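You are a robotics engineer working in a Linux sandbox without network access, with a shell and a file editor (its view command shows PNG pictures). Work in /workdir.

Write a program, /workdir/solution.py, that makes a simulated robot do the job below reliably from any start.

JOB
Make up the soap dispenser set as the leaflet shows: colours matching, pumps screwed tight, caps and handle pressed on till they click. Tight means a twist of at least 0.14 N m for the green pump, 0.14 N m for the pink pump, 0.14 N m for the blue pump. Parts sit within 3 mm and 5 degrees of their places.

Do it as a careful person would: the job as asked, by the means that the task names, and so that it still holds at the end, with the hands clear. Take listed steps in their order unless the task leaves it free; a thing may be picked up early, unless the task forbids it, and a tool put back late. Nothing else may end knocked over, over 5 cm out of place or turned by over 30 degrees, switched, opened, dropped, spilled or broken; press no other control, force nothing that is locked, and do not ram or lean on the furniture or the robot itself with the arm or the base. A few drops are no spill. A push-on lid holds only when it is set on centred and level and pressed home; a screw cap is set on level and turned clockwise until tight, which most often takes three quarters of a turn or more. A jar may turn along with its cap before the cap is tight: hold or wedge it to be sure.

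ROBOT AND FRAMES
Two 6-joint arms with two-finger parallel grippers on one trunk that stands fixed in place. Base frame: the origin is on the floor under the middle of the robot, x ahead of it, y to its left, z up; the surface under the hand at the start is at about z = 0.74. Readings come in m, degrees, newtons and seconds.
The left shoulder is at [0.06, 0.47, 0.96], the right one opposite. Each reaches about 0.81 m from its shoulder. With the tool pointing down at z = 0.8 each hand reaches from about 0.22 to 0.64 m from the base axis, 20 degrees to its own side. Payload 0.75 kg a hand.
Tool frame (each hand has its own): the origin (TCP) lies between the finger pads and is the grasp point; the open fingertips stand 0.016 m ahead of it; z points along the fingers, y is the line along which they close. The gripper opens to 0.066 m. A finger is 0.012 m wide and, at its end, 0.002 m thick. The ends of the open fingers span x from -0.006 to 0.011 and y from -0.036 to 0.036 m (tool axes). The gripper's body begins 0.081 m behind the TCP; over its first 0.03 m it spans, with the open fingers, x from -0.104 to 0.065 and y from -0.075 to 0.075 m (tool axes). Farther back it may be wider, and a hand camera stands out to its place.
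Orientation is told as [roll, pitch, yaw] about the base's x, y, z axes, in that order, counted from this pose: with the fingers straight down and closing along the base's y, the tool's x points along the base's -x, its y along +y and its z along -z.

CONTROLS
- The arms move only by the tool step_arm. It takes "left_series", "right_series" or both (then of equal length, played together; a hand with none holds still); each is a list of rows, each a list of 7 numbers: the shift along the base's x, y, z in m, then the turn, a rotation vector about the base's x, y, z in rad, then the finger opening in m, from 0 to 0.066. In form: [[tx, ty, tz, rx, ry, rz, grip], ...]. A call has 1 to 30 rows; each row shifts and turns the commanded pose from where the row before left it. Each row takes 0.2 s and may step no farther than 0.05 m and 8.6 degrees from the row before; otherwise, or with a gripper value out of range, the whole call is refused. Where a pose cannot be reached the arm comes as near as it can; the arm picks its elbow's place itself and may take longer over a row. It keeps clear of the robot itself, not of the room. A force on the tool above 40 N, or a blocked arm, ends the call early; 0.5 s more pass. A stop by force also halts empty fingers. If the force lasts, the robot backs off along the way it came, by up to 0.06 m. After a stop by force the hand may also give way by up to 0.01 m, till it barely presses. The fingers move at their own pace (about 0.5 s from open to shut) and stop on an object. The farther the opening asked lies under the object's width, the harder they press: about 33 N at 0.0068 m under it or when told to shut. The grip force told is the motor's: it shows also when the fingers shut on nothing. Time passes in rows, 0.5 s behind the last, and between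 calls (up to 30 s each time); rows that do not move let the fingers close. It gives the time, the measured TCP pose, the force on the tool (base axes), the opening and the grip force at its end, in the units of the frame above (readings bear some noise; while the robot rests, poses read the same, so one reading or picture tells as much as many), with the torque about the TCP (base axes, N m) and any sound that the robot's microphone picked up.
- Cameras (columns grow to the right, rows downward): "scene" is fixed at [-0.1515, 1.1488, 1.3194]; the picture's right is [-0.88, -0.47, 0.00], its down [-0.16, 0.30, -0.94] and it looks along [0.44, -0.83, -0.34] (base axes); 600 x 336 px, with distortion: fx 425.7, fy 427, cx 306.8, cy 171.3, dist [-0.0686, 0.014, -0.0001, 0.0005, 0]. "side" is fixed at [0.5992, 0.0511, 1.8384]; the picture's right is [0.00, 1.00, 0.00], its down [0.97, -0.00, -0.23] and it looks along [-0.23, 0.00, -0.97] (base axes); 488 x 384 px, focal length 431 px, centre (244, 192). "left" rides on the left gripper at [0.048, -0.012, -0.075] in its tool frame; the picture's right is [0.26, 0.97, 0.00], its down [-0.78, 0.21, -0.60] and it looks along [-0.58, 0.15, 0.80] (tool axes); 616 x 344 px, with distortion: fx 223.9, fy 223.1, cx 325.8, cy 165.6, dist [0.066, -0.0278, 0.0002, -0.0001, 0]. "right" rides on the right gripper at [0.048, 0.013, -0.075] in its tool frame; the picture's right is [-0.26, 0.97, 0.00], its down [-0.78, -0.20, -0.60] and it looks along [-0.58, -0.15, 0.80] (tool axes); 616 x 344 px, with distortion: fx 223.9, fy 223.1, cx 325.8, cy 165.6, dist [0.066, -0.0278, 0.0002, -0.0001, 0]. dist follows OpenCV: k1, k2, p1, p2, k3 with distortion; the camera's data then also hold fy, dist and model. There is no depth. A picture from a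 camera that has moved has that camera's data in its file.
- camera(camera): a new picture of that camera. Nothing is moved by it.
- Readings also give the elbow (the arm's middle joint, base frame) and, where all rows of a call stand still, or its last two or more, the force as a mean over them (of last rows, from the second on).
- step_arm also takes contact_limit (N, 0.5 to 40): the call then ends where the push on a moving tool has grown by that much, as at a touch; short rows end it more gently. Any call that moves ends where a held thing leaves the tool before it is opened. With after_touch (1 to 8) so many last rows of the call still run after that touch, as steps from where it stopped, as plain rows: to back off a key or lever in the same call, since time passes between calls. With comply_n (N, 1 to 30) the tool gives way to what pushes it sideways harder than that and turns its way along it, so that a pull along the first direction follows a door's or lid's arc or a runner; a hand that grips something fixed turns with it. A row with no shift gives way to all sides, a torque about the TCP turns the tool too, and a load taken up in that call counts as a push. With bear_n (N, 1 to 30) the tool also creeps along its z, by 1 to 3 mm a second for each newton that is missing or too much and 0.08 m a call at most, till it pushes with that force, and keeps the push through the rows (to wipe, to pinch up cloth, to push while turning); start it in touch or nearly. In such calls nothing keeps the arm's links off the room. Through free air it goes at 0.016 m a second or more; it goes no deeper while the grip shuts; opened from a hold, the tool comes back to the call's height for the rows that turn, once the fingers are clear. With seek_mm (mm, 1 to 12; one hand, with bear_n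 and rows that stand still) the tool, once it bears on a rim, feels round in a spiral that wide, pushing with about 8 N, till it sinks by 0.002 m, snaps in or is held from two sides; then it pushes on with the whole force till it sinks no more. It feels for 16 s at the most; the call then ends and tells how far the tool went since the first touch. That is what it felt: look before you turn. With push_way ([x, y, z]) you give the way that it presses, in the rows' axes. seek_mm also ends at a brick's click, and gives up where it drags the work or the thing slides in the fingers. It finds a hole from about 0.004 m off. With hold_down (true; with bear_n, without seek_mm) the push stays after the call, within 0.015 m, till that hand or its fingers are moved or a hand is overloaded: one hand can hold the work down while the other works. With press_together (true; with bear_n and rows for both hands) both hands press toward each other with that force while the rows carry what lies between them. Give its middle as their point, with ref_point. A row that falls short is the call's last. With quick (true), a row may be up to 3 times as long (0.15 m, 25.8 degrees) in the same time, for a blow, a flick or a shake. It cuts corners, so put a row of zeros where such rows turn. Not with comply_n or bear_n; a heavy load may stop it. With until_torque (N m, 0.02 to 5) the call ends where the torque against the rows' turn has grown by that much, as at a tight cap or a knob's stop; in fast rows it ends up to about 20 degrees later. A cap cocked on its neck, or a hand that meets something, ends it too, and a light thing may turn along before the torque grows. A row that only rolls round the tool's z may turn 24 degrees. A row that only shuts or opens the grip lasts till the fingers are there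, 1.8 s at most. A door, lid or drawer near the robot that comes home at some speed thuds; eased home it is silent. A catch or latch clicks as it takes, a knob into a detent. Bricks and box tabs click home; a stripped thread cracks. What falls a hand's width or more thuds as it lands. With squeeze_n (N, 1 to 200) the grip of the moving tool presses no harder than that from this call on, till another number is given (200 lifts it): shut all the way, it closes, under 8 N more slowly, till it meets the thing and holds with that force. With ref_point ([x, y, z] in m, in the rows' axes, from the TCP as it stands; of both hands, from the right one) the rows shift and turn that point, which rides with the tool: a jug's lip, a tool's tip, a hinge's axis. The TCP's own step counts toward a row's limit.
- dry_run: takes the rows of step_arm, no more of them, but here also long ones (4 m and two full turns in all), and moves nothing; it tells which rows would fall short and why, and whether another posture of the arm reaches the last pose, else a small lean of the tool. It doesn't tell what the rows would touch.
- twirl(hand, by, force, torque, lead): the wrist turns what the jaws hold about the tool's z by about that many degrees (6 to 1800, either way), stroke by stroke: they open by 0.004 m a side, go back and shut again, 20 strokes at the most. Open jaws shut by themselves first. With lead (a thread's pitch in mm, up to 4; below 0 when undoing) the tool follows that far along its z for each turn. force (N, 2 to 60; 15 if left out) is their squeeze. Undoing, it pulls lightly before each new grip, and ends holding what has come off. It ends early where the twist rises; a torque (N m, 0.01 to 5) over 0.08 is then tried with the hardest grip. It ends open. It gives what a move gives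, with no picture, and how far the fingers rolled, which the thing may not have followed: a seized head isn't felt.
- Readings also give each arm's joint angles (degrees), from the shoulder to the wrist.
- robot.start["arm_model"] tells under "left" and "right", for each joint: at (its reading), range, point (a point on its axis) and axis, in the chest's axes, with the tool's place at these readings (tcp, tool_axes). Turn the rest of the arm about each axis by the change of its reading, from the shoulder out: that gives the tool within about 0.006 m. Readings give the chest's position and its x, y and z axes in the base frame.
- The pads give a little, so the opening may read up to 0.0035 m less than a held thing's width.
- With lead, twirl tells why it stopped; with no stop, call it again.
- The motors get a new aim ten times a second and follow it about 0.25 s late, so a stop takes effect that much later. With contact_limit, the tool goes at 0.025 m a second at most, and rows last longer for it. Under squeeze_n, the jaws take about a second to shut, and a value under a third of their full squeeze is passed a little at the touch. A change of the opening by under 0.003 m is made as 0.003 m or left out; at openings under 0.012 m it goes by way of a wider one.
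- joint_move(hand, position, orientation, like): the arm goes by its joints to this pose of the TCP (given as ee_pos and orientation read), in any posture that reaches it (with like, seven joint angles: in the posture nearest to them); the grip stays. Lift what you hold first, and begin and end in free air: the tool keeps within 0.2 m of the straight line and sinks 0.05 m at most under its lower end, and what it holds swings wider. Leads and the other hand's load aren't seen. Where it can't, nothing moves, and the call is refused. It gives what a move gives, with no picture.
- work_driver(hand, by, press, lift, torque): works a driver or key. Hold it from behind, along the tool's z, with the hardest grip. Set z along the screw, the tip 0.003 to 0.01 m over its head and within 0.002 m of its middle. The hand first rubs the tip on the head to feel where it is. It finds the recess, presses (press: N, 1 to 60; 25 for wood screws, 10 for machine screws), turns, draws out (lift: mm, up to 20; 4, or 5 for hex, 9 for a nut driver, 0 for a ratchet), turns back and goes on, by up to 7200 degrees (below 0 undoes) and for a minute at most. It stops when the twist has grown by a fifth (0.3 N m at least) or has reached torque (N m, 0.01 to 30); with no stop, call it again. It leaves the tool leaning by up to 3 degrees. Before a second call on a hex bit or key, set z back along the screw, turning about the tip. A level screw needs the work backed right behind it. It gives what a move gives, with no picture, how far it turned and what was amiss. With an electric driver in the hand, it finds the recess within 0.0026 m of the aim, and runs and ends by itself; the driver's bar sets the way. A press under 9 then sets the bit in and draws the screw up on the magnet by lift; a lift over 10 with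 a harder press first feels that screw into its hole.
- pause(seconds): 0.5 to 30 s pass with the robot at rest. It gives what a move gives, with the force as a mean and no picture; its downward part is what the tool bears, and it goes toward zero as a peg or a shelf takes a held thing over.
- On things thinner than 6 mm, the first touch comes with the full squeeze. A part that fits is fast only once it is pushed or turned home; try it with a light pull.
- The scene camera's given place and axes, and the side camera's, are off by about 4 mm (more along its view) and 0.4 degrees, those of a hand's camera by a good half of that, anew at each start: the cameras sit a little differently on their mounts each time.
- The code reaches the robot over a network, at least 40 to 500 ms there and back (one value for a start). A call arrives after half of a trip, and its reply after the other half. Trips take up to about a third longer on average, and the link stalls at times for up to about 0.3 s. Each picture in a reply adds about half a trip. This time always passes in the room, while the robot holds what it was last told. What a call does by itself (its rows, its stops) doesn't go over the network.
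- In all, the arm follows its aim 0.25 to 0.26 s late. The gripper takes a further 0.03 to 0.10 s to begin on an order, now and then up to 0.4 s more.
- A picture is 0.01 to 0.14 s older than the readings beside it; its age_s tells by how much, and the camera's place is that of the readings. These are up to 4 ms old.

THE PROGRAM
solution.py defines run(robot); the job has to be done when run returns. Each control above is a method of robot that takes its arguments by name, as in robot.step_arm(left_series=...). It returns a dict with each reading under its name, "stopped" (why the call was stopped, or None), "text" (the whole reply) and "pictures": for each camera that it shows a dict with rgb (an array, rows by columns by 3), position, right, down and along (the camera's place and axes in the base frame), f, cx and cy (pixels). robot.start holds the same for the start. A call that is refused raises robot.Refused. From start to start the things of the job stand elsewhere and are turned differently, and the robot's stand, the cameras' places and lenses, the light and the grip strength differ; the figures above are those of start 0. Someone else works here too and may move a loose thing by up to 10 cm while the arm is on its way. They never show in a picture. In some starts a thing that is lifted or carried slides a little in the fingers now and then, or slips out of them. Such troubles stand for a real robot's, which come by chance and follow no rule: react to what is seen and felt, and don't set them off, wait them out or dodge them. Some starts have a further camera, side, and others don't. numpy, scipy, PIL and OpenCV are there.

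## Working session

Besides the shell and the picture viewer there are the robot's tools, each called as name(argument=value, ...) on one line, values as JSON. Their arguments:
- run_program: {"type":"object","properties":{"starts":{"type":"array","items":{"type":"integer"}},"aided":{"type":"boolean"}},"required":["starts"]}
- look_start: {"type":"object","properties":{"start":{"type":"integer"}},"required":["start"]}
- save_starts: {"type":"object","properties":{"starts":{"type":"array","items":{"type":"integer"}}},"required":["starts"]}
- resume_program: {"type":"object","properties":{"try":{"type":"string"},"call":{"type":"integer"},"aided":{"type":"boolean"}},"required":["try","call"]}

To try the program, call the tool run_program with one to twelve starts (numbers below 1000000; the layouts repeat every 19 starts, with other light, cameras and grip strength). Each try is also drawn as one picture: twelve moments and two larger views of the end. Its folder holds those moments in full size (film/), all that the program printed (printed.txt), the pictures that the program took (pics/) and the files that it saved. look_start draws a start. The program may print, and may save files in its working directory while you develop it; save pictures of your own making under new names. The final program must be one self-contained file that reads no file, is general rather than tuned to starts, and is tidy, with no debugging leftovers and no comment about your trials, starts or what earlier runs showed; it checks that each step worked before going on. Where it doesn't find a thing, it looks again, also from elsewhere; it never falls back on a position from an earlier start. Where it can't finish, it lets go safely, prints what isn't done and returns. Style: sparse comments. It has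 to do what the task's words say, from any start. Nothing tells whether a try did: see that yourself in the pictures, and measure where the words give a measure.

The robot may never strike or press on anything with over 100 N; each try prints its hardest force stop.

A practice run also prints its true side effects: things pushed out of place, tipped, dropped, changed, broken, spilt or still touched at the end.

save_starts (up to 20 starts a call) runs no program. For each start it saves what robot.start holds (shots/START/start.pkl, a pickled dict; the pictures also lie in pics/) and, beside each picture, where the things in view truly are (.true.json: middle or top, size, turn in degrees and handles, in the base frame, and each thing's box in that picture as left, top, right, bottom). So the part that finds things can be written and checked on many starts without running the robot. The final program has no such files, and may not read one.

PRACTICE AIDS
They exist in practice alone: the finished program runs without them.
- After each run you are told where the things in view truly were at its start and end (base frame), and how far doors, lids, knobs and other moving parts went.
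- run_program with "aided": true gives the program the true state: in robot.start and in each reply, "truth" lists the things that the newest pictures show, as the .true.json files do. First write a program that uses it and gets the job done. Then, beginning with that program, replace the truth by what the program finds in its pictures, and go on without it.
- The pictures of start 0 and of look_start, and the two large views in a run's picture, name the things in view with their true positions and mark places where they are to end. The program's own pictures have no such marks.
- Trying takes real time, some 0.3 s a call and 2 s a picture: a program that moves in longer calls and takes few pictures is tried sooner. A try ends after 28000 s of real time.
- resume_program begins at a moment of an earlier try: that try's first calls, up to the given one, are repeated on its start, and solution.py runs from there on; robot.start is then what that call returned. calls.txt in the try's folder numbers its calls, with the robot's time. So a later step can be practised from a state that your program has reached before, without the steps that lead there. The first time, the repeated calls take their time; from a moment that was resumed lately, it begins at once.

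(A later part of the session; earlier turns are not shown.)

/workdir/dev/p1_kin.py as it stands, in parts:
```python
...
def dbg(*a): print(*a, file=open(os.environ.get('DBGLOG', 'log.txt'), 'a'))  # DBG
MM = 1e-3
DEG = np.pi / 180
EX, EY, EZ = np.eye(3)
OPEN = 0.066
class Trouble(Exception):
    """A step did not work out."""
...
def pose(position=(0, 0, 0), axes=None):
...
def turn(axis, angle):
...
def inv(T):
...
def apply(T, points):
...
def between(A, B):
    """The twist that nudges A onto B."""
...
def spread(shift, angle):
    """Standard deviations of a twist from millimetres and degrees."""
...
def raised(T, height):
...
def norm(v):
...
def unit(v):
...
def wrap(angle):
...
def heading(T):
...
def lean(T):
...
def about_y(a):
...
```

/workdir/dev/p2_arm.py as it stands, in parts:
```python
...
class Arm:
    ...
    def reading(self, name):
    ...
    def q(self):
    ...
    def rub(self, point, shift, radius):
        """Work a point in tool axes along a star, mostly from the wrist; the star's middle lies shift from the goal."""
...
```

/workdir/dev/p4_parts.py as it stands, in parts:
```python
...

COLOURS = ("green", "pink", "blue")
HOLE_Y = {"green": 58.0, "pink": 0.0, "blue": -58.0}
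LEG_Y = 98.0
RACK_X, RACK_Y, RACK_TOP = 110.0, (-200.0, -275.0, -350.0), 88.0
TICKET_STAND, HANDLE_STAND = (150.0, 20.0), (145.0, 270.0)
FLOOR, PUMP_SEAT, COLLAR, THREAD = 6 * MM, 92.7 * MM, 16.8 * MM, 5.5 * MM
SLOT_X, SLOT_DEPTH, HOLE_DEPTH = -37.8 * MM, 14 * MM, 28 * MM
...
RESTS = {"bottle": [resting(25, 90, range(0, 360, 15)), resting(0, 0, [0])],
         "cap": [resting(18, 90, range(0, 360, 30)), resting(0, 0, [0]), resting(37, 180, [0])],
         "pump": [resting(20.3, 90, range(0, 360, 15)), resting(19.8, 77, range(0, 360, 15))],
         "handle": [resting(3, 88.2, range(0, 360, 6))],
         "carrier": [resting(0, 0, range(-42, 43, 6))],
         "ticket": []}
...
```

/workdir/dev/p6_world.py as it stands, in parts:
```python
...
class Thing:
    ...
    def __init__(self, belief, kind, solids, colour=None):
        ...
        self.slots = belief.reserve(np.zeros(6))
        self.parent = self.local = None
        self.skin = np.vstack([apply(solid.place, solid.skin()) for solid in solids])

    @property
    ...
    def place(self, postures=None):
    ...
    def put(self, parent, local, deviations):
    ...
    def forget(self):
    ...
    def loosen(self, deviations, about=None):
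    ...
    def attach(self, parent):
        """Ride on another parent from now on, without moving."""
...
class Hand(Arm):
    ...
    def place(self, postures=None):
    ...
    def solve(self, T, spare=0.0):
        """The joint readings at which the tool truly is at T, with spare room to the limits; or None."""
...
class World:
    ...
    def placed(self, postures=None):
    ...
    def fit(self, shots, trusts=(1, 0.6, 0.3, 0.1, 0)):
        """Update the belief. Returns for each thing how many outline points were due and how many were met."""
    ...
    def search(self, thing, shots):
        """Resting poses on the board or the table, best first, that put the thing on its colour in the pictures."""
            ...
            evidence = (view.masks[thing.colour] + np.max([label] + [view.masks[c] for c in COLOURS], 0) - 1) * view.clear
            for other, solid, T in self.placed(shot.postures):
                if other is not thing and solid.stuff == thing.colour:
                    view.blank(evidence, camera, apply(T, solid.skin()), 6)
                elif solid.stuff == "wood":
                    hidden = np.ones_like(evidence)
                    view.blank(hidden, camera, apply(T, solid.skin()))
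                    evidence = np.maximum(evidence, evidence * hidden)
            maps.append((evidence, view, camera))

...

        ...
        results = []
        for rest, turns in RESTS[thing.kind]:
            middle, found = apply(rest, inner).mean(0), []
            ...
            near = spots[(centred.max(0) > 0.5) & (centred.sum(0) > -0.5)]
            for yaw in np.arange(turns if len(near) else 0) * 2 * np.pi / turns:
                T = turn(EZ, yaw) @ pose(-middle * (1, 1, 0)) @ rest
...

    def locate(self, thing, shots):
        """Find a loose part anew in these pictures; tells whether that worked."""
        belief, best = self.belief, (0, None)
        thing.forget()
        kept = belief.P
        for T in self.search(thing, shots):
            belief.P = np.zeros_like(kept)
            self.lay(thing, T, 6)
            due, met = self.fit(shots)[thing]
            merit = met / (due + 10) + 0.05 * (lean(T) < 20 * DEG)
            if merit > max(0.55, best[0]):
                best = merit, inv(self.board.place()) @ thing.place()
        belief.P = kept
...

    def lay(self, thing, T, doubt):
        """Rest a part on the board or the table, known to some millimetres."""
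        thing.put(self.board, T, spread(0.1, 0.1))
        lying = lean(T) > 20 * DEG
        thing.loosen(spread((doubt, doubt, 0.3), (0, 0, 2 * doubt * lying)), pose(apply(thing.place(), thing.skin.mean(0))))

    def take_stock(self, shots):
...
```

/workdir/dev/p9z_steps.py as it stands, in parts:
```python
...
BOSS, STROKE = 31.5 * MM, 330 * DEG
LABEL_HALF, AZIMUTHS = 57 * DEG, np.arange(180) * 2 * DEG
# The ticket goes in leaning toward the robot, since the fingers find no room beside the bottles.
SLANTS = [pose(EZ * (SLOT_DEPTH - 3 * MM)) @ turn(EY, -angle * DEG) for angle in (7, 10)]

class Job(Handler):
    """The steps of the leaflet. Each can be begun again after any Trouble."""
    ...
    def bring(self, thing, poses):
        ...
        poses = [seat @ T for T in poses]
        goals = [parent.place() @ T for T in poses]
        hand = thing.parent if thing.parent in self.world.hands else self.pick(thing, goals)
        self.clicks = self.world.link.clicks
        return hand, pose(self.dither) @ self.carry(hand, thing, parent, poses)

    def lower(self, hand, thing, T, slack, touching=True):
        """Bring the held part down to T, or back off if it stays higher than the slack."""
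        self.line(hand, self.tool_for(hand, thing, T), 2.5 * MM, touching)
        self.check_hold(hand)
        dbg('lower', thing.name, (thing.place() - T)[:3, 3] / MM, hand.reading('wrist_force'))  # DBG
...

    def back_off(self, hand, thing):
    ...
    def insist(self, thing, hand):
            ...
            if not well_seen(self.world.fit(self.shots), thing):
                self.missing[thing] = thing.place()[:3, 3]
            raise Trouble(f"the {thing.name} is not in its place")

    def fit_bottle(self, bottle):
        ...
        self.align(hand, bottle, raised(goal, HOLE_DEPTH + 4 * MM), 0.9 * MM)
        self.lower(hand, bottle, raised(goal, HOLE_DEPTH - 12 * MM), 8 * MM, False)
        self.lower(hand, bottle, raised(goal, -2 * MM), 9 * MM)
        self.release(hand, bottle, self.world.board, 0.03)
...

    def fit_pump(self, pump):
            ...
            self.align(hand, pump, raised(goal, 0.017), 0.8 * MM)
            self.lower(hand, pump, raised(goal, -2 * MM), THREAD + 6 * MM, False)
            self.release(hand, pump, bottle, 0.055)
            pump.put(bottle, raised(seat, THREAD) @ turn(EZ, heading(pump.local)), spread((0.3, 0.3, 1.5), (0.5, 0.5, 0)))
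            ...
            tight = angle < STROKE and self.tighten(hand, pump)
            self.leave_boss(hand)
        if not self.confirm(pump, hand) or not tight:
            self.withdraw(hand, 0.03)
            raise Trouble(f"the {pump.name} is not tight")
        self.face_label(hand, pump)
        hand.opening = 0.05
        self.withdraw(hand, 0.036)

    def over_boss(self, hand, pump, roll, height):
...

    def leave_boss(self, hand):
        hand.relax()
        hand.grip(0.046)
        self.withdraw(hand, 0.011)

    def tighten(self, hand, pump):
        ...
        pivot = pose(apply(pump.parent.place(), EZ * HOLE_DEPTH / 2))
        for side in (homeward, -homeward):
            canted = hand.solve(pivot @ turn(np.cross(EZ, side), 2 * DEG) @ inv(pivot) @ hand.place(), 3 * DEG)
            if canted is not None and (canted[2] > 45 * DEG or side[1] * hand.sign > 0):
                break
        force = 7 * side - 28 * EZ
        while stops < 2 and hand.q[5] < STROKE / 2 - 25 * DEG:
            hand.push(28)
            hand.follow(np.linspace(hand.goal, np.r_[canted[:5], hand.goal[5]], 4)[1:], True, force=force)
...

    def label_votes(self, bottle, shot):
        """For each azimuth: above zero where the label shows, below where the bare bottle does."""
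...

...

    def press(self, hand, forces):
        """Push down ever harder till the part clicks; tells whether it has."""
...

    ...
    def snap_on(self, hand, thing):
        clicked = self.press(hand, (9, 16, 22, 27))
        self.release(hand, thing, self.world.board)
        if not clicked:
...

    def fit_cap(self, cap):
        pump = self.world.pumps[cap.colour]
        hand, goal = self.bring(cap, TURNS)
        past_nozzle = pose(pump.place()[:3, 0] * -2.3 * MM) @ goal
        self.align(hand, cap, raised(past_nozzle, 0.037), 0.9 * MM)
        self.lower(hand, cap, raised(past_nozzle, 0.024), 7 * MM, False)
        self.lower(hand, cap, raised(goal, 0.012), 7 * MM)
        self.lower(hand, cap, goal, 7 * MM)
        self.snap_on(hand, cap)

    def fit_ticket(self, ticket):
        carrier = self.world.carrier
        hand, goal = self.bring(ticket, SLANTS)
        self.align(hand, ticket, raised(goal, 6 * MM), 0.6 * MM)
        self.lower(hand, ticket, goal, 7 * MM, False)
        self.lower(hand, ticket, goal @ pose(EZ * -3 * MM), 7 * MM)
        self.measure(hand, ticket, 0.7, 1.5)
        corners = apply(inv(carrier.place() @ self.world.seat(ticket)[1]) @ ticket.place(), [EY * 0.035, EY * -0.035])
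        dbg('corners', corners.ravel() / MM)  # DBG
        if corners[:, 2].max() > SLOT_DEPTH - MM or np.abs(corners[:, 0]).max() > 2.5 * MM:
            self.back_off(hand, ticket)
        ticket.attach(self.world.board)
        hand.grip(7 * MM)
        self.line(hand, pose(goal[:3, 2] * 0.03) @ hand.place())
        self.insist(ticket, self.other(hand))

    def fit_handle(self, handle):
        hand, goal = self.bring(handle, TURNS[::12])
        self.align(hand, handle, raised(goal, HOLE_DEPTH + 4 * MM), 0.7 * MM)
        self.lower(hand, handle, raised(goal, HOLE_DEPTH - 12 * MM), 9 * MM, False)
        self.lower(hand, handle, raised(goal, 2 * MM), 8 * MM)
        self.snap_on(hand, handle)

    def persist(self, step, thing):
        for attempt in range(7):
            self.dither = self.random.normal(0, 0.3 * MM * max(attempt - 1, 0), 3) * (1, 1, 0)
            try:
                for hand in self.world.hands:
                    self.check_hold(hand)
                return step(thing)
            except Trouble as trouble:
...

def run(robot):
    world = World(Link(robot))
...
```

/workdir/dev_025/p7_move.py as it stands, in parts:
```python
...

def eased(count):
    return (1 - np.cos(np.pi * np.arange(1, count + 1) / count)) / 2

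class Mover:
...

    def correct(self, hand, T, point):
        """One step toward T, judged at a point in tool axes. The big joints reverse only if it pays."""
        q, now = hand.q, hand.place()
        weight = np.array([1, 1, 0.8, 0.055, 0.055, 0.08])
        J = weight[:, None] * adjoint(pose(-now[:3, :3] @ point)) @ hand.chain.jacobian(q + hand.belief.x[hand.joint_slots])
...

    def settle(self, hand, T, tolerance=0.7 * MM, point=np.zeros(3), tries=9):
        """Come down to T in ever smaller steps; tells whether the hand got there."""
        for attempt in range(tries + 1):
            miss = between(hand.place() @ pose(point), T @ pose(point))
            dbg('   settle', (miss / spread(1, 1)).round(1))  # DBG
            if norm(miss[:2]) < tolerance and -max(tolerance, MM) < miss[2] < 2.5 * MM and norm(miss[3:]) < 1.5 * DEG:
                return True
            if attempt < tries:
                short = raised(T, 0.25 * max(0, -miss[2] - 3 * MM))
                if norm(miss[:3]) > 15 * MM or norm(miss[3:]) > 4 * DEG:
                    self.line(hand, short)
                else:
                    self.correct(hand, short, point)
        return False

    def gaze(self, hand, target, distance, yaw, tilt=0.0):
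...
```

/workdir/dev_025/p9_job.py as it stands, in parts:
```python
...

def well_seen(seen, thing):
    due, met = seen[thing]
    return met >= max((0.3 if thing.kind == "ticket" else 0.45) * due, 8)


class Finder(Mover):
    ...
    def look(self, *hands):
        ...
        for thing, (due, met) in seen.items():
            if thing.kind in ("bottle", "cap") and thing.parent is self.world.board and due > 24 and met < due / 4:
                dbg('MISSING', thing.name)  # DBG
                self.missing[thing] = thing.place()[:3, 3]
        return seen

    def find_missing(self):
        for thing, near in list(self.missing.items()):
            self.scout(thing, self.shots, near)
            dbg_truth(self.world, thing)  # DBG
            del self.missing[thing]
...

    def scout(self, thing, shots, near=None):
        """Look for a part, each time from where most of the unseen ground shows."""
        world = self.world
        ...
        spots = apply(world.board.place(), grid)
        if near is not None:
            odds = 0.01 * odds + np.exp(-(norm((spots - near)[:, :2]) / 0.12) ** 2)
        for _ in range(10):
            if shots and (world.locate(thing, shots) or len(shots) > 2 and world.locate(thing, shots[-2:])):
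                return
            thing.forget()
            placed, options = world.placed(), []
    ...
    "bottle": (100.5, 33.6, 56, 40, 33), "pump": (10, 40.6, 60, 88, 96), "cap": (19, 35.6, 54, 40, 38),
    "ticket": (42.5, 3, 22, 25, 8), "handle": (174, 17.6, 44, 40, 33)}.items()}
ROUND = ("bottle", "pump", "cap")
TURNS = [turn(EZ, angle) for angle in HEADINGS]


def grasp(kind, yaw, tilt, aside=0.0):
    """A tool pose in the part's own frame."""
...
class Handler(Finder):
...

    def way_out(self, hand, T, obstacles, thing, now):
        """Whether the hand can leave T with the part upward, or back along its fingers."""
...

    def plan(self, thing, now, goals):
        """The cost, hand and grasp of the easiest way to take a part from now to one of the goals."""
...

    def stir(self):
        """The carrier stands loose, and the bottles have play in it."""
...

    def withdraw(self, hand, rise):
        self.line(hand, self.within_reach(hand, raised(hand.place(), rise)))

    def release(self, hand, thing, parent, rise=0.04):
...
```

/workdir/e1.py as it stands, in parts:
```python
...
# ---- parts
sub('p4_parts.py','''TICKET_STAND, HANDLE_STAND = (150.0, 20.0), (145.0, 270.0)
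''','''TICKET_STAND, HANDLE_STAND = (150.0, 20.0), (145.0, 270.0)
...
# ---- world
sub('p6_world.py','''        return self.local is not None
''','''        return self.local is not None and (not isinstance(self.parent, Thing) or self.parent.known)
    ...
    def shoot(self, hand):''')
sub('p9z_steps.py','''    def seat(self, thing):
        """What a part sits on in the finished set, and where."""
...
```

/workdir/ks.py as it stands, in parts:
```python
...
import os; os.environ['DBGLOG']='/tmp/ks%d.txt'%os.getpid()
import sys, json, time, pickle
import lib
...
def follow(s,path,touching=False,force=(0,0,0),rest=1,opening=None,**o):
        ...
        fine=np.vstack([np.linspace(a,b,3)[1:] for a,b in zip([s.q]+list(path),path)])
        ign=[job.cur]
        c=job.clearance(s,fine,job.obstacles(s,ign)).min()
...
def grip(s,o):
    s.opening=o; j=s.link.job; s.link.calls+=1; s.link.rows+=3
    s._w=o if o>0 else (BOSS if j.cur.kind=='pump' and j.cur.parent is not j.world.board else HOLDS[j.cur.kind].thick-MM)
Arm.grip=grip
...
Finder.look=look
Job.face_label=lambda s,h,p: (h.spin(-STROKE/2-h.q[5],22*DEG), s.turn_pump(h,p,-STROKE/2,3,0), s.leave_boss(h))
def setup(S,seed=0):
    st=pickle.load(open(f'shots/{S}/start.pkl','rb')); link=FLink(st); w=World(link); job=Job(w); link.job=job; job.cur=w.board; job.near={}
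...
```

```bash
cd /workdir && cat > e2.py <<'E'
from ed import sub
sub('p6_world.py','''        self.parent = self.local = None
''','''        self.parent = self.local = None
        self.typical = {"ticket": 0.6, "handle": 0.8}.get(kind, 0.9)  # the share of its outline that a picture bears out
''')
sub('p6_world.py','''            for other, solid, T in self.placed(shot.postures):
                if other is not thing and solid.stuff == thing.colour:
                    view.blank(evidence, camera, apply(T, solid.skin()), 6)
                elif solid.stuff == "wood":
                    hidden = np.ones_like(evidence)
                    view.blank(hidden, camera, apply(T, solid.skin()))
                    evidence = np.maximum(evidence, evidence * hidden)
''','''            for _, solid, T in self.placed(shot.postures):
                beside = np.ones_like(evidence)
                view.blank(beside, camera, apply(T, solid.skin()), 6)
                if solid.stuff == thing.colour:
                    evidence *= beside
                elif solid.stuff == "wood":
                    evidence = np.maximum(evidence, evidence * beside)
                elif solid.stuff == "board" and thing.colour == "wood":
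                    evidence *= 1 - beside
''')
sub('p6_world.py','''        for rest, turns in RESTS[thing.kind]:''','''        for rest, headings in RESTS[thing.kind]:''')
sub('p6_world.py','''            for yaw in np.arange(turns if len(near) else 0) * 2 * np.pi / turns:''','''            for yaw in headings if len(near) else []:''')
sub('p6_world.py','''[:3]
        dbg('search\'''','''[:4]
        dbg('search\'''')
sub('p6_world.py','''    def locate(self, thing, shots):
        """Find a loose part anew in these pictures; tells whether that worked."""
        belief, best = self.belief, (0, None)
        thing.forget()
        kept = belief.P
        for T in self.search(thing, shots):
            belief.P = np.zeros_like(kept)
            self.lay(thing, T, 6)
            due, met = self.fit(shots)[thing]
            merit = met / (due + 10) + 0.05 * (lean(T) < 20 * DEG)
            if merit > max(0.55, best[0]):
''','''    def locate(self, thing, shots, guesses=()):
        """Find a loose part anew in these pictures, at rest or at a guessed pose; tells whether that worked."""
        belief, best = self.belief, (0, None)
        thing.forget()
        kept = belief.P
        for T in self.search(thing, shots) + [inv(self.board.place()) @ T for T in guesses]:
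            belief.P = np.zeros_like(kept)
            self.lay(thing, T, 6)
            due, met = self.fit(shots)[thing]
            merit = met / (due + 10) + 0.04 * (lean(T) < 20 * DEG)
            if merit > max(0.6 * thing.typical, best[0]):
''')
sub('p6_world.py','''        """Rest a part on the board or the table, known to some millimetres."""
        thing.put(self.board, T, spread(0.1, 0.1))
        lying = lean(T) > 20 * DEG
        thing.loosen(spread((doubt, doubt, 0.3), (0, 0, 2 * doubt * lying)), pose(apply(thing.place(), thing.skin.mean(0))))
''','''        """Take a part to lie loose at T, give or take some millimetres."""
        thing.put(self.board, T, spread(0.1, 0.1))
        turned = thing.kind not in ROUND or abs(T[2, 2]) < 0.9
        propped = apply(T, thing.skin)[:, 2].min() > 3 * MM or thing.kind == "pump"
        deviations = doubt * spread((1, 1, 0.05 + 0.5 * propped), (0.5 * propped, 0.5 * propped, 1.5 * turned))
        thing.loosen(deviations, pose(apply(thing.place(), thing.skin.mean(0))))
''')
sub('p4_parts.py','''COLOURS = ("green", "pink", "blue")
''','''COLOURS = ("green", "pink", "blue")
ROUND = ("bottle", "pump", "cap")
''')
# ---- moving
sub('p7_move.py','''def eased(count):''','''def drawn_back(T, distance):
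    """From where open jaws come to T: from above, or from behind if they are not level."""
    y, z = T[:3, 1], T[:3, 2]
    return pose(distance * (EZ if abs(y[2]) < 0.5 else unit(EZ - y[2] * y - abs(y[2]) * z))) @ T


def eased(count):''')
sub('p7_move.py','''    def correct(self, hand, T, point):''','''    def correct(self, hand, T, point, tolerance):''')
sub('p7_move.py','''        weight = np.array([1, 1, 0.8, 0.055, 0.055, 0.08])''','''        weight = np.r_[np.min(tolerance) / tolerance * np.ones(2), 0.8, 0.055, 0.055, 0.08]''')
sub('p7_move.py','''            if norm(miss[:2]) < tolerance and -max(tolerance, MM) < miss[2] < 2.5 * MM and norm(miss[3:]) < 1.5 * DEG:
                return True
            if attempt < tries:
                short = raised(T, 0.25 * max(0, -miss[2] - 3 * MM))
                if norm(miss[:3]) > 15 * MM or norm(miss[3:]) > 4 * DEG:
                    self.line(hand, short)
                else:
                    self.correct(hand, short, point)
        return False
''','''            low = -max(np.min(tolerance), MM) < miss[2] < 2.5 * MM
            if low and norm(miss[:2] / tolerance) < 1 and norm(miss[3:]) < 1.5 * DEG:
                return
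            short = raised(T, 0.25 * max(0, -miss[2] - 3 * MM))
            if norm(miss[:3]) > 15 * MM or norm(miss[3:]) > 4 * DEG:
                self.line(hand, short)
            else:
                self.correct(hand, short, point, tolerance)
        dbg('   settle', (between(hand.place() @ pose(point), T @ pose(point)) / spread(1, 1)).round(1))  # DBG
''')
sub('p7_move.py','''    def settle(self, hand, T, tolerance=0.7 * MM, point=np.zeros(3), tries=9):
        """Come down to T in ever smaller steps; tells whether the hand got there."""
        for attempt in range(tries + 1):''','''    def settle(self, hand, T, tolerance, point, tries=8):
        """Come down to T in ever smaller steps, till a point in tool axes is within the tolerance in x and y."""
        for _ in range(tries):''')
# ---- finding
sub('p9_job.py','''def well_seen(seen, thing):
    due, met = seen[thing]
    return met >= max((0.3 if thing.kind == "ticket" else 0.45) * due, 8)
''','''def well_seen(seen, thing, share=0.5):
    due, met = seen[thing]
    return met >= max(share * thing.typical * due, 8)
''')
sub('p9_job.py','''            if thing.kind in ("bottle", "cap") and thing.parent is self.world.board and due > 24 and met < due / 4:
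                dbg('MISSING', thing.name)  # DBG
                self.missing[thing] = thing.place()[:3, 3]
        return seen

    def find_missing(self):
        for thing, near in list(self.missing.items()):
            self.scout(thing, self.shots, near)
''','''            least = 0.55 * (due > 60) if thing is self.world.carrier else 0.25 * (due > 24) * (thing.kind != "ticket")
            if thing.parent is self.world.board and met < least * due:
                dbg('MISSING', thing.name)  # DBG
                self.missing[thing] = [thing.place()]
        if self.world.carrier in self.missing:
            raise Trouble("the carrier has been moved")
        return seen

    def find_missing(self):
        for thing, guesses in list(self.missing.items()):
            self.scout(thing, self.shots, guesses)
''')
sub('p9_job.py','''    def scout(self, thing, shots, near=None):
        """Look for a part, each time from where most of the unseen ground shows."""''','''    def scout(self, thing, shots, guesses=()):
        """Look for a part, each time from where most of the unseen ground shows, and first round the guessed poses."""''')
sub('p9_job.py','''        if near is not None:
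            odds = 0.01 * odds + np.exp(-(norm((spots - near)[:, :2]) / 0.12) ** 2)
        for _ in range(10):
            if shots and (world.locate(thing, shots) or len(shots) > 2 and world.locate(thing, shots[-2:])):
                return
''','''        odds = 0.01 * odds + sum(np.exp(-(norm(spots[:, :2] - T[:2, 3]) / 0.12) ** 2) for T in guesses)
        for _ in range(10):
            if any(world.locate(thing, shots[-count:], guesses) for count in (12, 2)[:(len(shots) + 1) // 2]):
                return
''')
# ---- picking
sub('p9_job.py','''    "ticket": (42.5, 3, 22, 25, 8), "handle": (174, 17.6, 44, 40, 33)}.items()}
ROUND = ("bottle", "pump", "cap")
''','''    "ticket": (40.5, 3, 22, 25, 23), "handle": (180.5, 17.6, 44, 40, 33)}.items()}
''')
s=open('dev/p9_job.py').read()
a=s.index('def grasp(kind'); b=s.index('    def way_out')
s=s[:a]+'''def grasp(kind, yaw, tilt, aside=0, deeper=0, roll=0):
    """A tool pose in the part's own frame, from degrees and millimetres."""
    spot = pose((0, aside * MM, HOLDS[kind].height), about_y(roll * DEG))
    return spot @ pose(-EZ * deeper * MM, facing(yaw * DEG, tilt * DEG)) @ pose(-PINCH)


def grasp_families(kind):
    """Pairs of a cost and grasps that differ only by the part's symmetry, the cheapest first."""
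    if kind == "ticket":
        return [(tilt, [grasp(kind, -side * 90, tilt, side * 25)]) for tilt in range(6, 61, 6) for side in (1, -1)]
    if kind == "handle":
        return ([(tilt, [grasp(kind, yaw, tilt, deeper=6.5)]) for tilt in range(0, 49, 8) for yaw in (90, -90)]
                + [(80 + abs(tilt), [grasp(kind, yaw, tilt, deeper=-abs(tilt) / 30, roll=roll)])
                   for tilt in (0, 15, -15, 30, -30, 45) for yaw in (90, -90) for roll in (90, -90)])
    tilts = (0, 5, 12, 22, 30, -15, 38, 45, 52, -28, 60, -45, 75, 90) + (120, 135, 150, -135) * (kind == "cap")
    return [(max(tilt, -2 * tilt), [grasp(kind, yaw, tilt) for yaw in HEADINGS / DEG]) for tilt in tilts]


def leading_corner(G):
    """The ticket's lower corner that is farther from the grasp G."""
    return -np.sign(G[1, 3]) * 34.8 * MM * EY


def attitude(thing, G):
    """How a part in the grasp G is turned to be set in: the ticket corner first, a round one with the jaws along y."""
    if thing.kind == "ticket":
        return pose(leading_corner(G)) @ turn(EX, np.sign(G[1, 3]) * 12 * DEG) @ pose(-leading_corner(G))
    return turn(EZ, np.arctan2(G[0, 1], G[1, 1]) if thing.kind in ROUND else 0)


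class Handler(Finder):
    """Chooses grasps, picks parts up, carries them and sets them down."""

    def __init__(self, world):
        super().__init__(world)
        self.taken_from = {}

    def ease(self, hand, start, T, obstacles, width, strict=True):
        """How awkward it is to come straight from start to T; infinite where it cannot be done."""
        postures = []
        for share in (1, 1 / 3, 0):
            postures.append(hand.solve(T + share * (start - T), 2.5 * DEG * strict))
            if postures[-1] is None or np.abs(postures[0] - postures[-1]).max() > 60 * DEG:
                return np.inf
        room = self.clearance(hand, postures, obstacles, width, sinks=()).min() / MM
        if room < (0 if strict else -4):
            return np.inf
        bend = min(q[2] for q in postures) / DEG
        wrist = np.abs(postures[-1][[3, 5]]).sum() / DEG
        return 2 * max(0, 10 - room) + 8 * max(0, 3 - room) + 0.6 * max(0, 58 - bend) + 2 * max(0, 36 - bend) + 0.05 * wrist

    def ease_of_setting(self, hand, thing, T, obstacles, strict=True):
        hold = HOLDS[thing.kind]
        return self.ease(hand, raised(T, hold.hover + 0.012), T, obstacles, hold.thick * 1.2, strict)

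'''+s[b:]
a=s.index('    def plan(self'); b=s.index('    def stir(self')
s=s[:a]+'''    def grasps(self, thing, now):
        """For each family and hand, the easiest grasp that gets the part away from now, with both costs."""
        hold = HOLDS[thing.kind]
        itself = [(solid, now @ solid.place) for solid in thing.solids]
        for (least, family), hand in itertools.product(grasp_families(thing.kind), self.world.hands):
            around = self.obstacles(hand, [thing])
            costs = [least + 60 * abs(T[2, 1]) + self.ease(hand, drawn_back(T, hold.lift), T, around + itself, hold.wide)
                     for T in now @ family]
            for index in np.argsort(costs)[:np.isfinite(costs).sum()]:
                if self.way_out(hand, now @ family[index], around, thing, now):
                    yield least, costs[index], hand, family[index]
                    break

    def plan(self, thing, grasps, goals):
        """The hand and grasp that take the part to one of the goals most easily, or None."""
        best, choice = np.inf, None
        for least, cost, hand, G in grasps:
            if least >= best:
                break
            around = self.obstacles(hand, [thing])
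            for goal in goals if cost < best else []:
                total = cost + self.ease_of_setting(hand, thing, goal @ attitude(thing, G) @ G, around)
                if total < best:
                    best, choice = total, (hand, G)
        if choice: dbg('plan', thing.name, round(best), choice[0].side, 'tilt', round(180 - lean(choice[1]) / DEG))  # DBG
        return choice

    def stands(self, thing):
        """Places on the board to set a part down; each lists the poses that come to the same."""
        world, board = self.world, self.world.board.place()
        around = [(solid, inv(T) @ board) for owner, solid, T in world.placed() if owner is not thing and solid.stuff != "board"]

        def room(points):
            return np.min([solid.distance(apply(T, points)) for solid, T in around], 0)

        if thing.kind == "ticket":
            return [[pose(np.r_[TICKET_STAND, 0] * MM)]]
        if thing.kind == "pump":
            spots = np.array([(RACK_X, y, RACK_TOP) for y in RACK_Y]) * MM
            return [[pose(spot) @ T for T in TURNS] for spot in spots[room(spots + EZ * 0.025) > 0.02]]
        spots = np.mgrid[-0.06:0.2:0.015, -0.4:0.4:0.015, 0:1].reshape(3, -1).T
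        far = np.max([norm(apply(board, spots) - hand.chain.shoulder) for hand in world.hands], 0)
        lying = RESTS[thing.kind][0][0] @ pose(-EZ * thing.skin[:, 2].max() / 2)
        if thing.kind == "handle":
            poses = np.array([pose(spot) @ T @ lying for spot in spots[::5] for T in TURNS[::6]])
            points = np.array([apply(T, thing.skin) for T in poses])
            on_board = world.board.solids[0].distance(points * (1, 1, 0) - world.board.solids[0].place[:3, 3]).max(1) < MM
            merit = np.minimum(room(points).min(1) * on_board, 0.04) - 0.02 * norm(poses[:, :3, 3] - thing.local[:3, 3])
            return [[poses[index]] for index in np.argsort(-merit)[:60] if merit[index] > 0.008]
        chosen, free = [], room(spots + EZ * 0.025) > 0.055
        for index in np.argsort(far):
            if free[index] and all(norm(spots[index] - spot) > 0.12 for spot in chosen):
                chosen.append(spots[index])
        return ([[pose(spot) @ T for T in TURNS] for spot in chosen[:5]]
                + [[pose(spot) @ T @ lying @ roll for roll in TURNS[::12]] for spot in chosen[:4] for T in TURNS[::3]])

    def set_down(self, hand, thing, stand):
        board = self.world.board
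        goal = self.carry(hand, thing, board, stand)
        self.align(hand, thing, raised(goal, HOLDS[thing.kind].lift), 1.5 * MM)
        self.line(hand, self.tool_for(hand, thing, raised(goal, -2 * MM)), 4 * MM)
        self.release(hand, thing, board)

    def stage(self, thing, goals):
        """Shift a part to a place from which a hand can take it to one of the goals, or clear the way to it."""
        world, handle = self.world, self.world.handle
        grasps = list(self.grasps(thing, thing.place()))
        for stand in self.stands(thing):
            stops = [world.board.place() @ T for T in stand]
            if self.plan(thing, grasps, stops) and self.plan(thing, self.grasps(thing, stops[0]), goals):
                return self.set_down(self.pick(thing, stops), thing, stand)
        upright = handle.parent is world.board and lean(handle.place()) < 45 * DEG
        if thing is handle or not upright or norm((thing.place() - handle.place())[:2, 3]) > 0.22:
            raise Trouble(f"no hand can bring the {thing.name} to its place")
        self.stage(handle, [raised(world.carrier.place() @ T, FLOOR) for T in TURNS[::12]])

    def pick(self, thing, goals):
        """Take a part with a grasp that suits one of the goals, and lift it. Returns the hand."""
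        hold = HOLDS[thing.kind]
        for attempt in range(7):
            self.find_missing()
            choice = self.plan(thing, self.grasps(thing, thing.place()), goals)
            if not choice:
                self.stage(thing, goals)
                continue
            hand, G = choice
            self.visit(hand, drawn_back(thing.place() @ G, min(hold.lift, 0.036)), hold.wide)
            thing.loosen(spread((1.5, 1.5, 0), 0), pose(thing.place()[:3, 3]))
            share = 0.85 if thing.kind == "cap" and not attempt else 0.5
            if not well_seen(self.look(hand), thing, share) and thing.kind != "ticket":
                self.missing[thing] = [thing.place()]
            dbg_truth(self.world, thing)  # DBG
            if self.missing:
                continue
            T = thing.place() @ G
            self.settle(hand, drawn_back(T, 0.016), 2.5 * MM, PINCH, 2)
            self.settle(hand, T, MM, PINCH, 6)
            hand.grip(0)
            dbg('gripped', thing.name, hand.width, hand.reading('gripper_force'), between(T, hand.place()) / spread(1, 1))  # DBG
            if not max(hold.thick - 5.5 * MM, 0.7 * MM) < hand.width < hold.thick + 2 * MM:
                hand.grip(hold.wide)
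                self.withdraw(hand, 0.04)
                self.missing[thing], self.shots = [thing.place()], []
                continue
            self.taken_from[thing] = thing.place()
            thing.attach(hand)
            thing.local[1, 3] -= apply(thing.local @ G, PINCH)[1]
            thing.loosen(spread(0.6, 1), hand.place() @ pose(PINCH))
            self.line(hand, raised(T, hold.lift))
            self.check_hold(hand)
            return hand
        raise Trouble(f"the {thing.name} could not be gripped")

    def check_hold(self, hand):
        thing = self.held(hand)
        if thing and hand.width < 0.7 * MM:
            parent, seat = self.world.seat(thing)
            self.missing[thing], self.shots = [thing.place(), self.taken_from[thing], parent.place() @ seat], []
            thing.forget()
            raise Trouble(f"the {thing.name} slipped out of the hand")

    def carry(self, hand, thing, parent, poses):
        """Bring the held part over the handiest of these poses on the parent; returns that pose as measured there."""
        G, around, hover = inv(thing.place()) @ hand.place(), self.obstacles(hand), HOLDS[thing.kind].hover + 0.012
        local = min((T @ attitude(thing, G) for T in poses),
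                    key=lambda T: self.ease_of_setting(hand, thing, parent.place() @ T @ G, around, False))
        self.visit(hand, raised(parent.place() @ local @ G, hover))
        foot = thing.skin[thing.skin[:, 2] < 10 * MM]
        self.watch(self.other(hand), np.vstack([apply(T, foot) for T in (thing.place(), raised(thing.place(), -hover / 2))]), hover)
        self.measure(hand, thing, 2.5, 4)
        return parent.place() @ local

    def measure(self, hand, thing, shift, angle):
        """See how the part sits in the fingers; it may have slid by so many millimetres and degrees."""
        self.check_hold(hand)
        self.stir()
        sway = np.array([0.15, 1, 0.12] if thing.kind == "ticket" else [0.5, 1, 0.5])
        thing.loosen(spread((shift, 0.2, shift), angle * sway), hand.place() @ pose(PINCH))
        if not well_seen(self.look(*self.world.hands), thing):
            thing.loosen(spread((6, 0.5, 6), 10 * sway), hand.place() @ pose(PINCH))
            self.world.fit(self.shots, (1, 1, 0.8, 0.6, 0.45, 0.3, 0.2, 0.1, 0))
        dbg_truth(self.world, thing, self.world.carrier)  # DBG

'''+s[b:]
s=s.replace('''    def withdraw(self, hand, rise):
        self.line(hand, self.within_reach(hand, raised(hand.place(), rise)))
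''','''    def withdraw(self, hand, rise):
        self.line(hand, self.within_reach(hand, (raised if self.held(hand) else drawn_back)(hand.place(), rise)))
''')
open('dev/p9_job.py','w').write(s)

# ---- steps
f='p9z_steps.py'
sub(f,'''SLANTS = [pose(EZ * (SLOT_DEPTH - 3 * MM)) @ turn(EY, -angle * DEG) for angle in (7, 10)]''','''SLANTS = [pose(np.array([0.3, 0, 3.5]) * MM) @ turn(EY, -angle * DEG) for angle in (7, 9)]''')
sub(f,'''        goals = [parent.place() @ T for T in poses]
''','''        goals = [parent.place() @ T for T in poses]
        self.empty_hands(thing)
''')
sub(f,'''    def lower(self, hand, thing, T, slack, touching=True):
        """Bring the held part down to T, or back off if it stays higher than the slack."""
        self.line(hand, self.tool_for(hand, thing, T), 2.5 * MM, touching)
''','''    def enter(self, hand, thing, T, point=np.zeros(3), touching=False):
        """Lower the held part past T, where a point of it may catch on a rim; if it does, rub till it slips in."""
        self.line(hand, self.tool_for(hand, thing, raised(T, -5 * MM)), 2.5 * MM, touching)
        for radius in (2.5 * MM, 4 * MM, 5.5 * MM, None):
            self.check_hold(hand)
            miss = apply(T, point) - apply(thing.place(), point)
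            dbg('enter', thing.name, -miss / MM, hand.reading('wrist_force'))  # DBG
            if miss[2] > 2.3 * MM:
                return
            if radius:
                hand.rub(apply(inv(hand.place()) @ thing.place(), point), np.r_[0.8 * miss[:2], -1.5 * MM], radius)
        self.back_off(hand, thing)

    def lower(self, hand, thing, T, slack):
        """Bring the held part on to T, or back off if it stays higher than the slack."""
        self.line(hand, self.tool_for(hand, thing, T), 2.5 * MM, True)
''')
sub(f,'''                self.missing[thing] = thing.place()[:3, 3]
''','''                self.missing[thing] = [thing.place()]
''')
sub(f,'''        self.lower(hand, bottle, raised(goal, HOLE_DEPTH - 12 * MM), 8 * MM, False)
''','''        self.enter(hand, bottle, raised(goal, HOLE_DEPTH - 6 * MM))
''')
sub(f,'''            self.lower(hand, pump, raised(goal, -2 * MM), THREAD + 6 * MM, False)
''','''            self.enter(hand, pump, raised(goal, 12.5 * MM))
            self.lower(hand, pump, raised(goal, -2 * MM), THREAD + 6 * MM)
''')
sub(f,'''            self.leave_boss(hand)
        if not self.confirm(pump, hand) or not tight:
            self.withdraw(hand, 0.03)
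            raise Trouble(f"the {pump.name} is not tight")
        self.face_label(hand, pump)
        hand.opening = 0.05
        self.withdraw(hand, 0.036)
''','''            self.leave_boss(hand, 0.011 if angle == STROKE else 0.044)
        if not self.confirm(pump, hand) or not tight:
            raise Trouble(f"the {pump.name} is not tight")
        self.face_label(hand, pump)
''')
sub(f,'''    def leave_boss(self, hand):
        hand.relax()
        hand.grip(0.046)
        self.withdraw(hand, 0.011)
''','''    def leave_boss(self, hand, rise=0.011):
        hand.relax()
        hand.grip(0.046)
        self.withdraw(hand, rise)
''')
sub(f,'''        for side in (homeward, -homeward):
            canted = hand.solve(pivot @ turn(np.cross(EZ, side), 2 * DEG) @ inv(pivot) @ hand.place(), 3 * DEG)
            if canted is not None and (canted[2] > 45 * DEG or side[1] * hand.sign > 0):
                break
''','''        for side in (homeward, -homeward):
            canted = hand.solve(pivot @ turn(np.cross(EZ, side), 2 * DEG) @ inv(pivot) @ hand.place(), 3 * DEG)
            if canted is not None and (canted[2] > 45 * DEG or side[1] * hand.sign > 0):
                break
        else:
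            side, canted = hand.sign * carrier[:3, 1], upright
''')
s=open('dev/'+f).read()
a=s.index('    def label_votes('); b=s.index('    def press(self')
s=s[:a]+'''    def label_votes(self, hand, pump, yaw):
        """Look at the bottle. For each azimuth: above zero where the label shows, below where the bare bottle does."""
        bottle, out = pump.parent, np.c_[np.cos(AZIMUTHS), np.sin(AZIMUTHS), 0 * AZIMUTHS]
        T = pose(pump.place()[:3, 3] + EZ * 0.07, facing(heading(bottle.place()) + yaw)) @ pose(EX * 0.06 - PINCH)
        self.visit(hand, self.within_reach(hand, T), OPEN)
        self.stir()
        self.look(hand)
        view, camera = self.shots[0].view, self.shots[0].camera
        points = apply(bottle.place(), out * 24.7 * MM + np.linspace(50, 70, 5)[:, None, None] * EZ * MM).reshape(-1, 3)
        toward = out[:, :2] @ unit(apply(inv(bottle.place()), camera[:3, 3])[:2]) > np.cos(45 * DEG)
        bare = sample(view.masks[bottle.colour], view.project(camera, points))
        votes = (1 - 2 * bare) * self.visible(view, camera, points, self.world.placed())
        dbg('votes', ''.join('#+ -.'[int(np.clip(2.5 - 2.5 * v, 0, 4))] for v in (toward * votes.reshape(5, -1).mean(0))[40:141]))  # DBG
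        return toward * votes.reshape(5, -1).mean(0)

    def face_label(self, hand, pump):
        """Look for an edge of the label from the front left and right, and turn the label to the front."""
        covers = np.abs(wrap(AZIMUTHS[:, None] - AZIMUTHS)) < LABEL_HALF
        for _ in range(5):
            score = np.zeros(len(AZIMUTHS))
            for side in (hand.sign, -hand.sign):
                score += covers @ self.label_votes(hand, pump, -side * 45 * DEG)
                odds = np.exp(score - score.max())
                middle = np.angle(odds * covers[odds.argmax()] @ np.exp(1j * AZIMUTHS))
                doubt = np.sqrt(odds @ wrap(AZIMUTHS - middle) ** 2 / odds.sum())
                dbg('label', round(wrap(middle - np.pi) / DEG), round(doubt / DEG), dbg_rel(self.world, pump))  # DBG
                if doubt < 6 * DEG:
                    break
            angle = wrap(middle - np.pi)
            if abs(angle) < 3.5 * DEG:
                return
            angle += 2 * np.pi * (angle < STROKE - 2 * np.pi)
            roll = np.clip(hand.q[5], -STROKE / 2 - min(angle, 0), STROKE / 2 - max(angle, 0))
            self.visit(hand, self.over_boss(hand, pump, roll, 0.042), 0.05)
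            self.turn_pump(hand, pump, roll, angle, 0)
            self.leave_boss(hand, 0.044)
        print(f"The label of the {pump.parent.name} may not face the front.")

'''+s[b:]
a=s.index('    def fit_cap('); b=s.index('def run(robot')
s=s[:a]+'''    def fit_cap(self, cap):
        hand, goal = self.bring(cap, TURNS)
        past_nozzle = pose(self.world.pumps[cap.colour].place()[:3, 0] * -2.3 * MM) @ goal
        self.align(hand, cap, raised(past_nozzle, 0.037), 0.9 * MM)
        self.enter(hand, cap, raised(past_nozzle, 0.03))
        self.lower(hand, cap, raised(goal, 0.013), 7 * MM)
        self.enter(hand, cap, raised(goal, 7.3 * MM))
        self.snap_on(hand, cap)

    def fit_ticket(self, ticket):
        """One corner goes into the slot and on to its end; let go, the ticket then drops in."""
        carrier, seat = self.world.seat(ticket)
        hand, goal = self.bring(ticket, SLANTS)
        corner = leading_corner(inv(ticket.place()) @ hand.place())
        onward = carrier.place()[:3, :3] @ unit(corner)
        short = pose(-7 * MM * onward) @ goal
        self.align(hand, ticket, pose((-2 * MM, 0, 0.03)) @ short, np.array([2, 4]) * MM, corner)
        self.align(hand, ticket, raised(short, 14 * MM), np.array([0.7, 3]) * MM, corner)
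        self.enter(hand, ticket, raised(short, 10 * MM), corner)
        self.lower(hand, ticket, raised(short, MM), 5 * MM)
        self.lower(hand, ticket, pose(2 * MM * onward) @ goal, 5 * MM)
        self.measure(hand, ticket, 0.7, 3)
        near, far = apply(inv(carrier.place() @ seat) @ ticket.place(), [corner, -corner])
        dbg('corners', near / MM, far / MM)  # DBG
        if near[2] > SLOT_DEPTH - 3 * MM or abs(near[0]) > 3 * MM or abs(far[0]) > 5 * MM:
            self.back_off(hand, ticket)
        ticket.attach(self.world.board)
        hand.grip(7 * MM)
        self.line(hand, pose(goal[:3, 2] * (0.03, 0, 0.03)) @ hand.place())
        self.insist(ticket, self.other(hand))

    def fit_handle(self, handle):
        hand, goal = self.bring(handle, TURNS[::12])
        self.align(hand, handle, raised(goal, HOLE_DEPTH + 4 * MM), 0.8 * MM)
        self.enter(hand, handle, raised(goal, HOLE_DEPTH - 2 * MM))
        self.lower(hand, handle, raised(goal, 2 * MM), 8 * MM)
        self.snap_on(hand, handle)

    def persist(self, step, thing):
        for attempt in range(7):
            self.dither = self.random.normal(0, 0.3 * MM * max(attempt - 1, 0), 3) * (1, 1, 0)
            try:
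                for hand in self.world.hands:
                    self.check_hold(hand)
                self.find_missing()
                return step(thing)
            except Trouble as trouble:
                dbg('TROUBLE', self.world.link.calls, trouble)  # DBG
                last = trouble
        raise last

    def empty_hands(self, keep=None):
        for hand in self.world.hands:
            thing = self.held(hand)
            for stand in self.stands(thing)[:8] if thing not in (None, keep) else []:
                with suppress(Trouble):
                    if self.held(hand):
                        self.set_down(hand, thing, stand)

    def clear_hands(self):
        self.empty_hands()
        for hand in self.world.hands:
            try:
                self.park(hand)
            except Trouble as trouble:
                print(f"Not parked: {trouble}.")


'''+s[b:]
s=s.replace('''        clicked = self.press(hand, (9, 16, 22, 27))
''','''        clicked = self.press(hand, (9, 16, 22, 27) if abs(hand.place()[2, 1]) < 0.5 else ())
''')
open('dev/'+f,'w').write(s)
E
python3 e2.py && python3 - <<'E'
s=open('/workdir/ks.py').read()
a=s.index('Job.face_label='); b=s.index('def setup')
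s=s[:a]+'''def face(s,h,p):
    for side in (h.sign,-h.sign):
        T = pose(p.place()[:3, 3] + EZ * 0.07, facing(-side*45*DEG)) @ pose(EX * 0.06 - PINCH)
        s.visit(h, s.within_reach(h, T), OPEN)
    s.visit(h, s.over_boss(h, p, -STROKE/2, 0.042), 0.05); s.turn_pump(h,p,-STROKE/2,3,0); s.leave_boss(h,.044)
    s.visit(h, s.within_reach(h, T), OPEN)
Job.face_label=face
'''+s[b:]
s=s.replace("HOLDS[j.cur.kind].thick-MM)","HOLDS[sys._getframe(1).f_locals.get('thing',j.cur).kind].thick-MM)").replace("ign=[job.cur]","ign=[job.cur]+[sys._getframe(k).f_locals.get('thing') for k in (1,2,3,4) if k<len(inspect.stack(0))]").replace("import sys,","import inspect, sys,")
open('/workdir/ks.py','w').write(s)
E
./ksall.sh
```

```text
0 [0.36 0.08] b:4l0 b:4l0 b:6l0 p:96r45 p:67r22 p:44r12 c:59r38 c:37r22 c:44r5 t:26l6 h:6l0 | calls 348 rows 3036 pics 55 cpu 32 {('green pump', ('green bottle', 'r', 'line', 'lower')): (0.7), ('green pump', ('green bottle', 'r', 'relax', 'release')): (0.7)}
1 [ 0.36 -0.07] b:31l22 b:30l22 b:48l30 p:34r5 p:18r0 p:18r0 c:13r5 c:3r0 c:6r0 t:37r12 h:41l24 | calls 346 rows 3171 pics 55 cpu 42 
2 [ 0.31 -0.02] b:4l0 b:10l5 b:26l12 p:36r5 p:19r0 p:18r0 c:16r5 c:9r5 c:4r0 t:31r12 h:18l8 | calls 348 rows 3266 pics 55 cpu 49 
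3 [ 0.31 -0.07] b:42l12 b:23l12 b:40l30 p:21r0 p:19r0 p:19r0 c:5r0 c:3r0 c:6r0 t:24r6 h:33l24 | calls 346 rows 3208 pics 55 cpu 36 
4 [0.31 0.08] b:37l22 b:4l0 b:4l0 p:83r30 p:62r22 p:32r5 c:67r30 c:36r22 c:12r5 t:25l6 h:5l0 | calls 348 rows 3063 pics 55 cpu 44 
5 [ 0.31 -0.12] b:4r0 b:42l22 b:61l38 p:18r0 p:18r0 p:18r0 c:32r12 c:3r0 c:3r0 t:25r6 h:45l32 | calls 346 rows 3275 pics 55 cpu 55 
6 [ 0.41 -0.12] b:34l22 b:58l38x4 b:92l52 p:29r5 p:18r0 p:18r0 c:16r5 c:6r0 c:5r0 t:41r18 FAIL handle no hand can bring the handle to its place | calls 340 rows 3031 pics 54 cpu 34 {('pink bottle', ('board', 'handle', 'l', 'line', 'set_down')): (-1.5), ('pink bottle', ('board', 'handle', 'l', 'relax', 'release')): (-1.5), ('blue bottle', ('pink bottle', 'l', 'line', 'lower')): (0.9), ('blue bottle', ('pink bottle', 'l', 'relax', 'release')): (0.9)}
7 [ 0.41 -0.07] b:24l12 b:67l38 b:63l38 p:45r12 p:24r0 p:18r0 c:22r12 c:8r0 c:8r0 t:65r24 h:53l32 | calls 346 rows 3156 pics 55 cpu 33 
8 [0.36 0.03] b:34r22x4 b:23l12 b:18l12 p:71r22 p:48r12 p:26r0 c:47r22 c:25r12 c:7r0 t:33l12 h:13l0 | calls 362 rows 3402 pics 58 cpu 38 
9 [ 0.41 -0.02] b:10l5 b:32l22x4 b:40l22 p:66r22 p:44r12 p:23r0 c:37r22 c:64r30 c:4r0 FAIL ticket no hand can bring the ticket to its place t:85l54x7{'no hand can bring the ticket to its place'} FAIL handle no hand can bring the handle to its place | calls 324 rows 2902 pics 48 cpu 38 {('pink bottle', ('board', 'handle', 'l', 'line', 'set_down')): (-1.5), ('pink bottle', ('board', 'handle', 'l', 'relax', 'release')): (-1.5)}
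10 [ 0.31 -0.02] b:4l0 b:9l0 b:25l12 p:43r12 p:20r0 p:18r0 c:22r12 c:3r0 c:3r0 t:30l12 h:18l8 | calls 346 rows 3216 pics 55 cpu 75 
11 [ 0.31 -0.02] b:4l0 b:9l0 b:25l12 p:43r12 p:21r0 p:19r0 c:23r5 c:4r0 c:10r0 t:30l12 h:18l8 | calls 346 rows 3181 pics 55 cpu 74 
12 [ 0.41 -0.02] b:9l5 b:24l12 b:39l22 p:66r22 p:45r12 p:24r0 c:36r22 c:23r12 c:32r5 FAIL ticket no hand can bring the ticket to its place t:94r54x7{'no hand can bring the ticket to its place'} h:38l24 | calls 330 rows 2913 pics 49 cpu 60 
13 [0.31 0.08] b:5l0 b:4l0 b:11l0 p:81r30 p:61r22 p:31r5 c:54r30 c:38r12 c:11r5 t:25l6 h:5l0 | calls 348 rows 3078 pics 55 cpu 43 
14 [0.36 0.03] b:5l0 b:5l0 b:25l12 p:72r22 p:48r12 p:26r0 c:41r22 c:28r12 c:7r0 t:31l12 h:12l0 | calls 347 rows 3083 pics 55 cpu 32 
15 [ 0.31 -0.07] b:8l0 b:43l22 b:43l30 p:21r0 p:19r0 p:19r0 c:3r0 c:3r0 c:4r0 t:25r6 h:33l24 | calls 347 rows 3201 pics 55 cpu 48 
16 [ 0.31 -0.07] b:7l0 b:22l12 b:41l22 p:21r0 p:18r0 p:19r0 c:3r0 c:24r12 c:17r5 t:24r6 h:32l16 | calls 346 rows 3238 pics 55 cpu 63 
17 [0.41 0.08] b:4l0 b:4l0 b:13l5 p:99r52 p:79r30 p:62r22 c:68r38 c:61r30 c:32r22 t:38l12 h:10l0 | calls 348 rows 3063 pics 55 cpu 32 {('green pump', ('green bottle', 'r', 'line', 'lower')): (0.7), ('green pump', ('green bottle', 'r', 'relax', 'release')): (0.7)}
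18 [0.36 0.03] b:27l12 b:4l0 b:18l12 p:71r22 p:47r12 p:25r0 c:45r22 c:42r12 c:9r0 t:33l12 h:13l0 | calls 347 rows 3055 pics 55 cpu 29 
```

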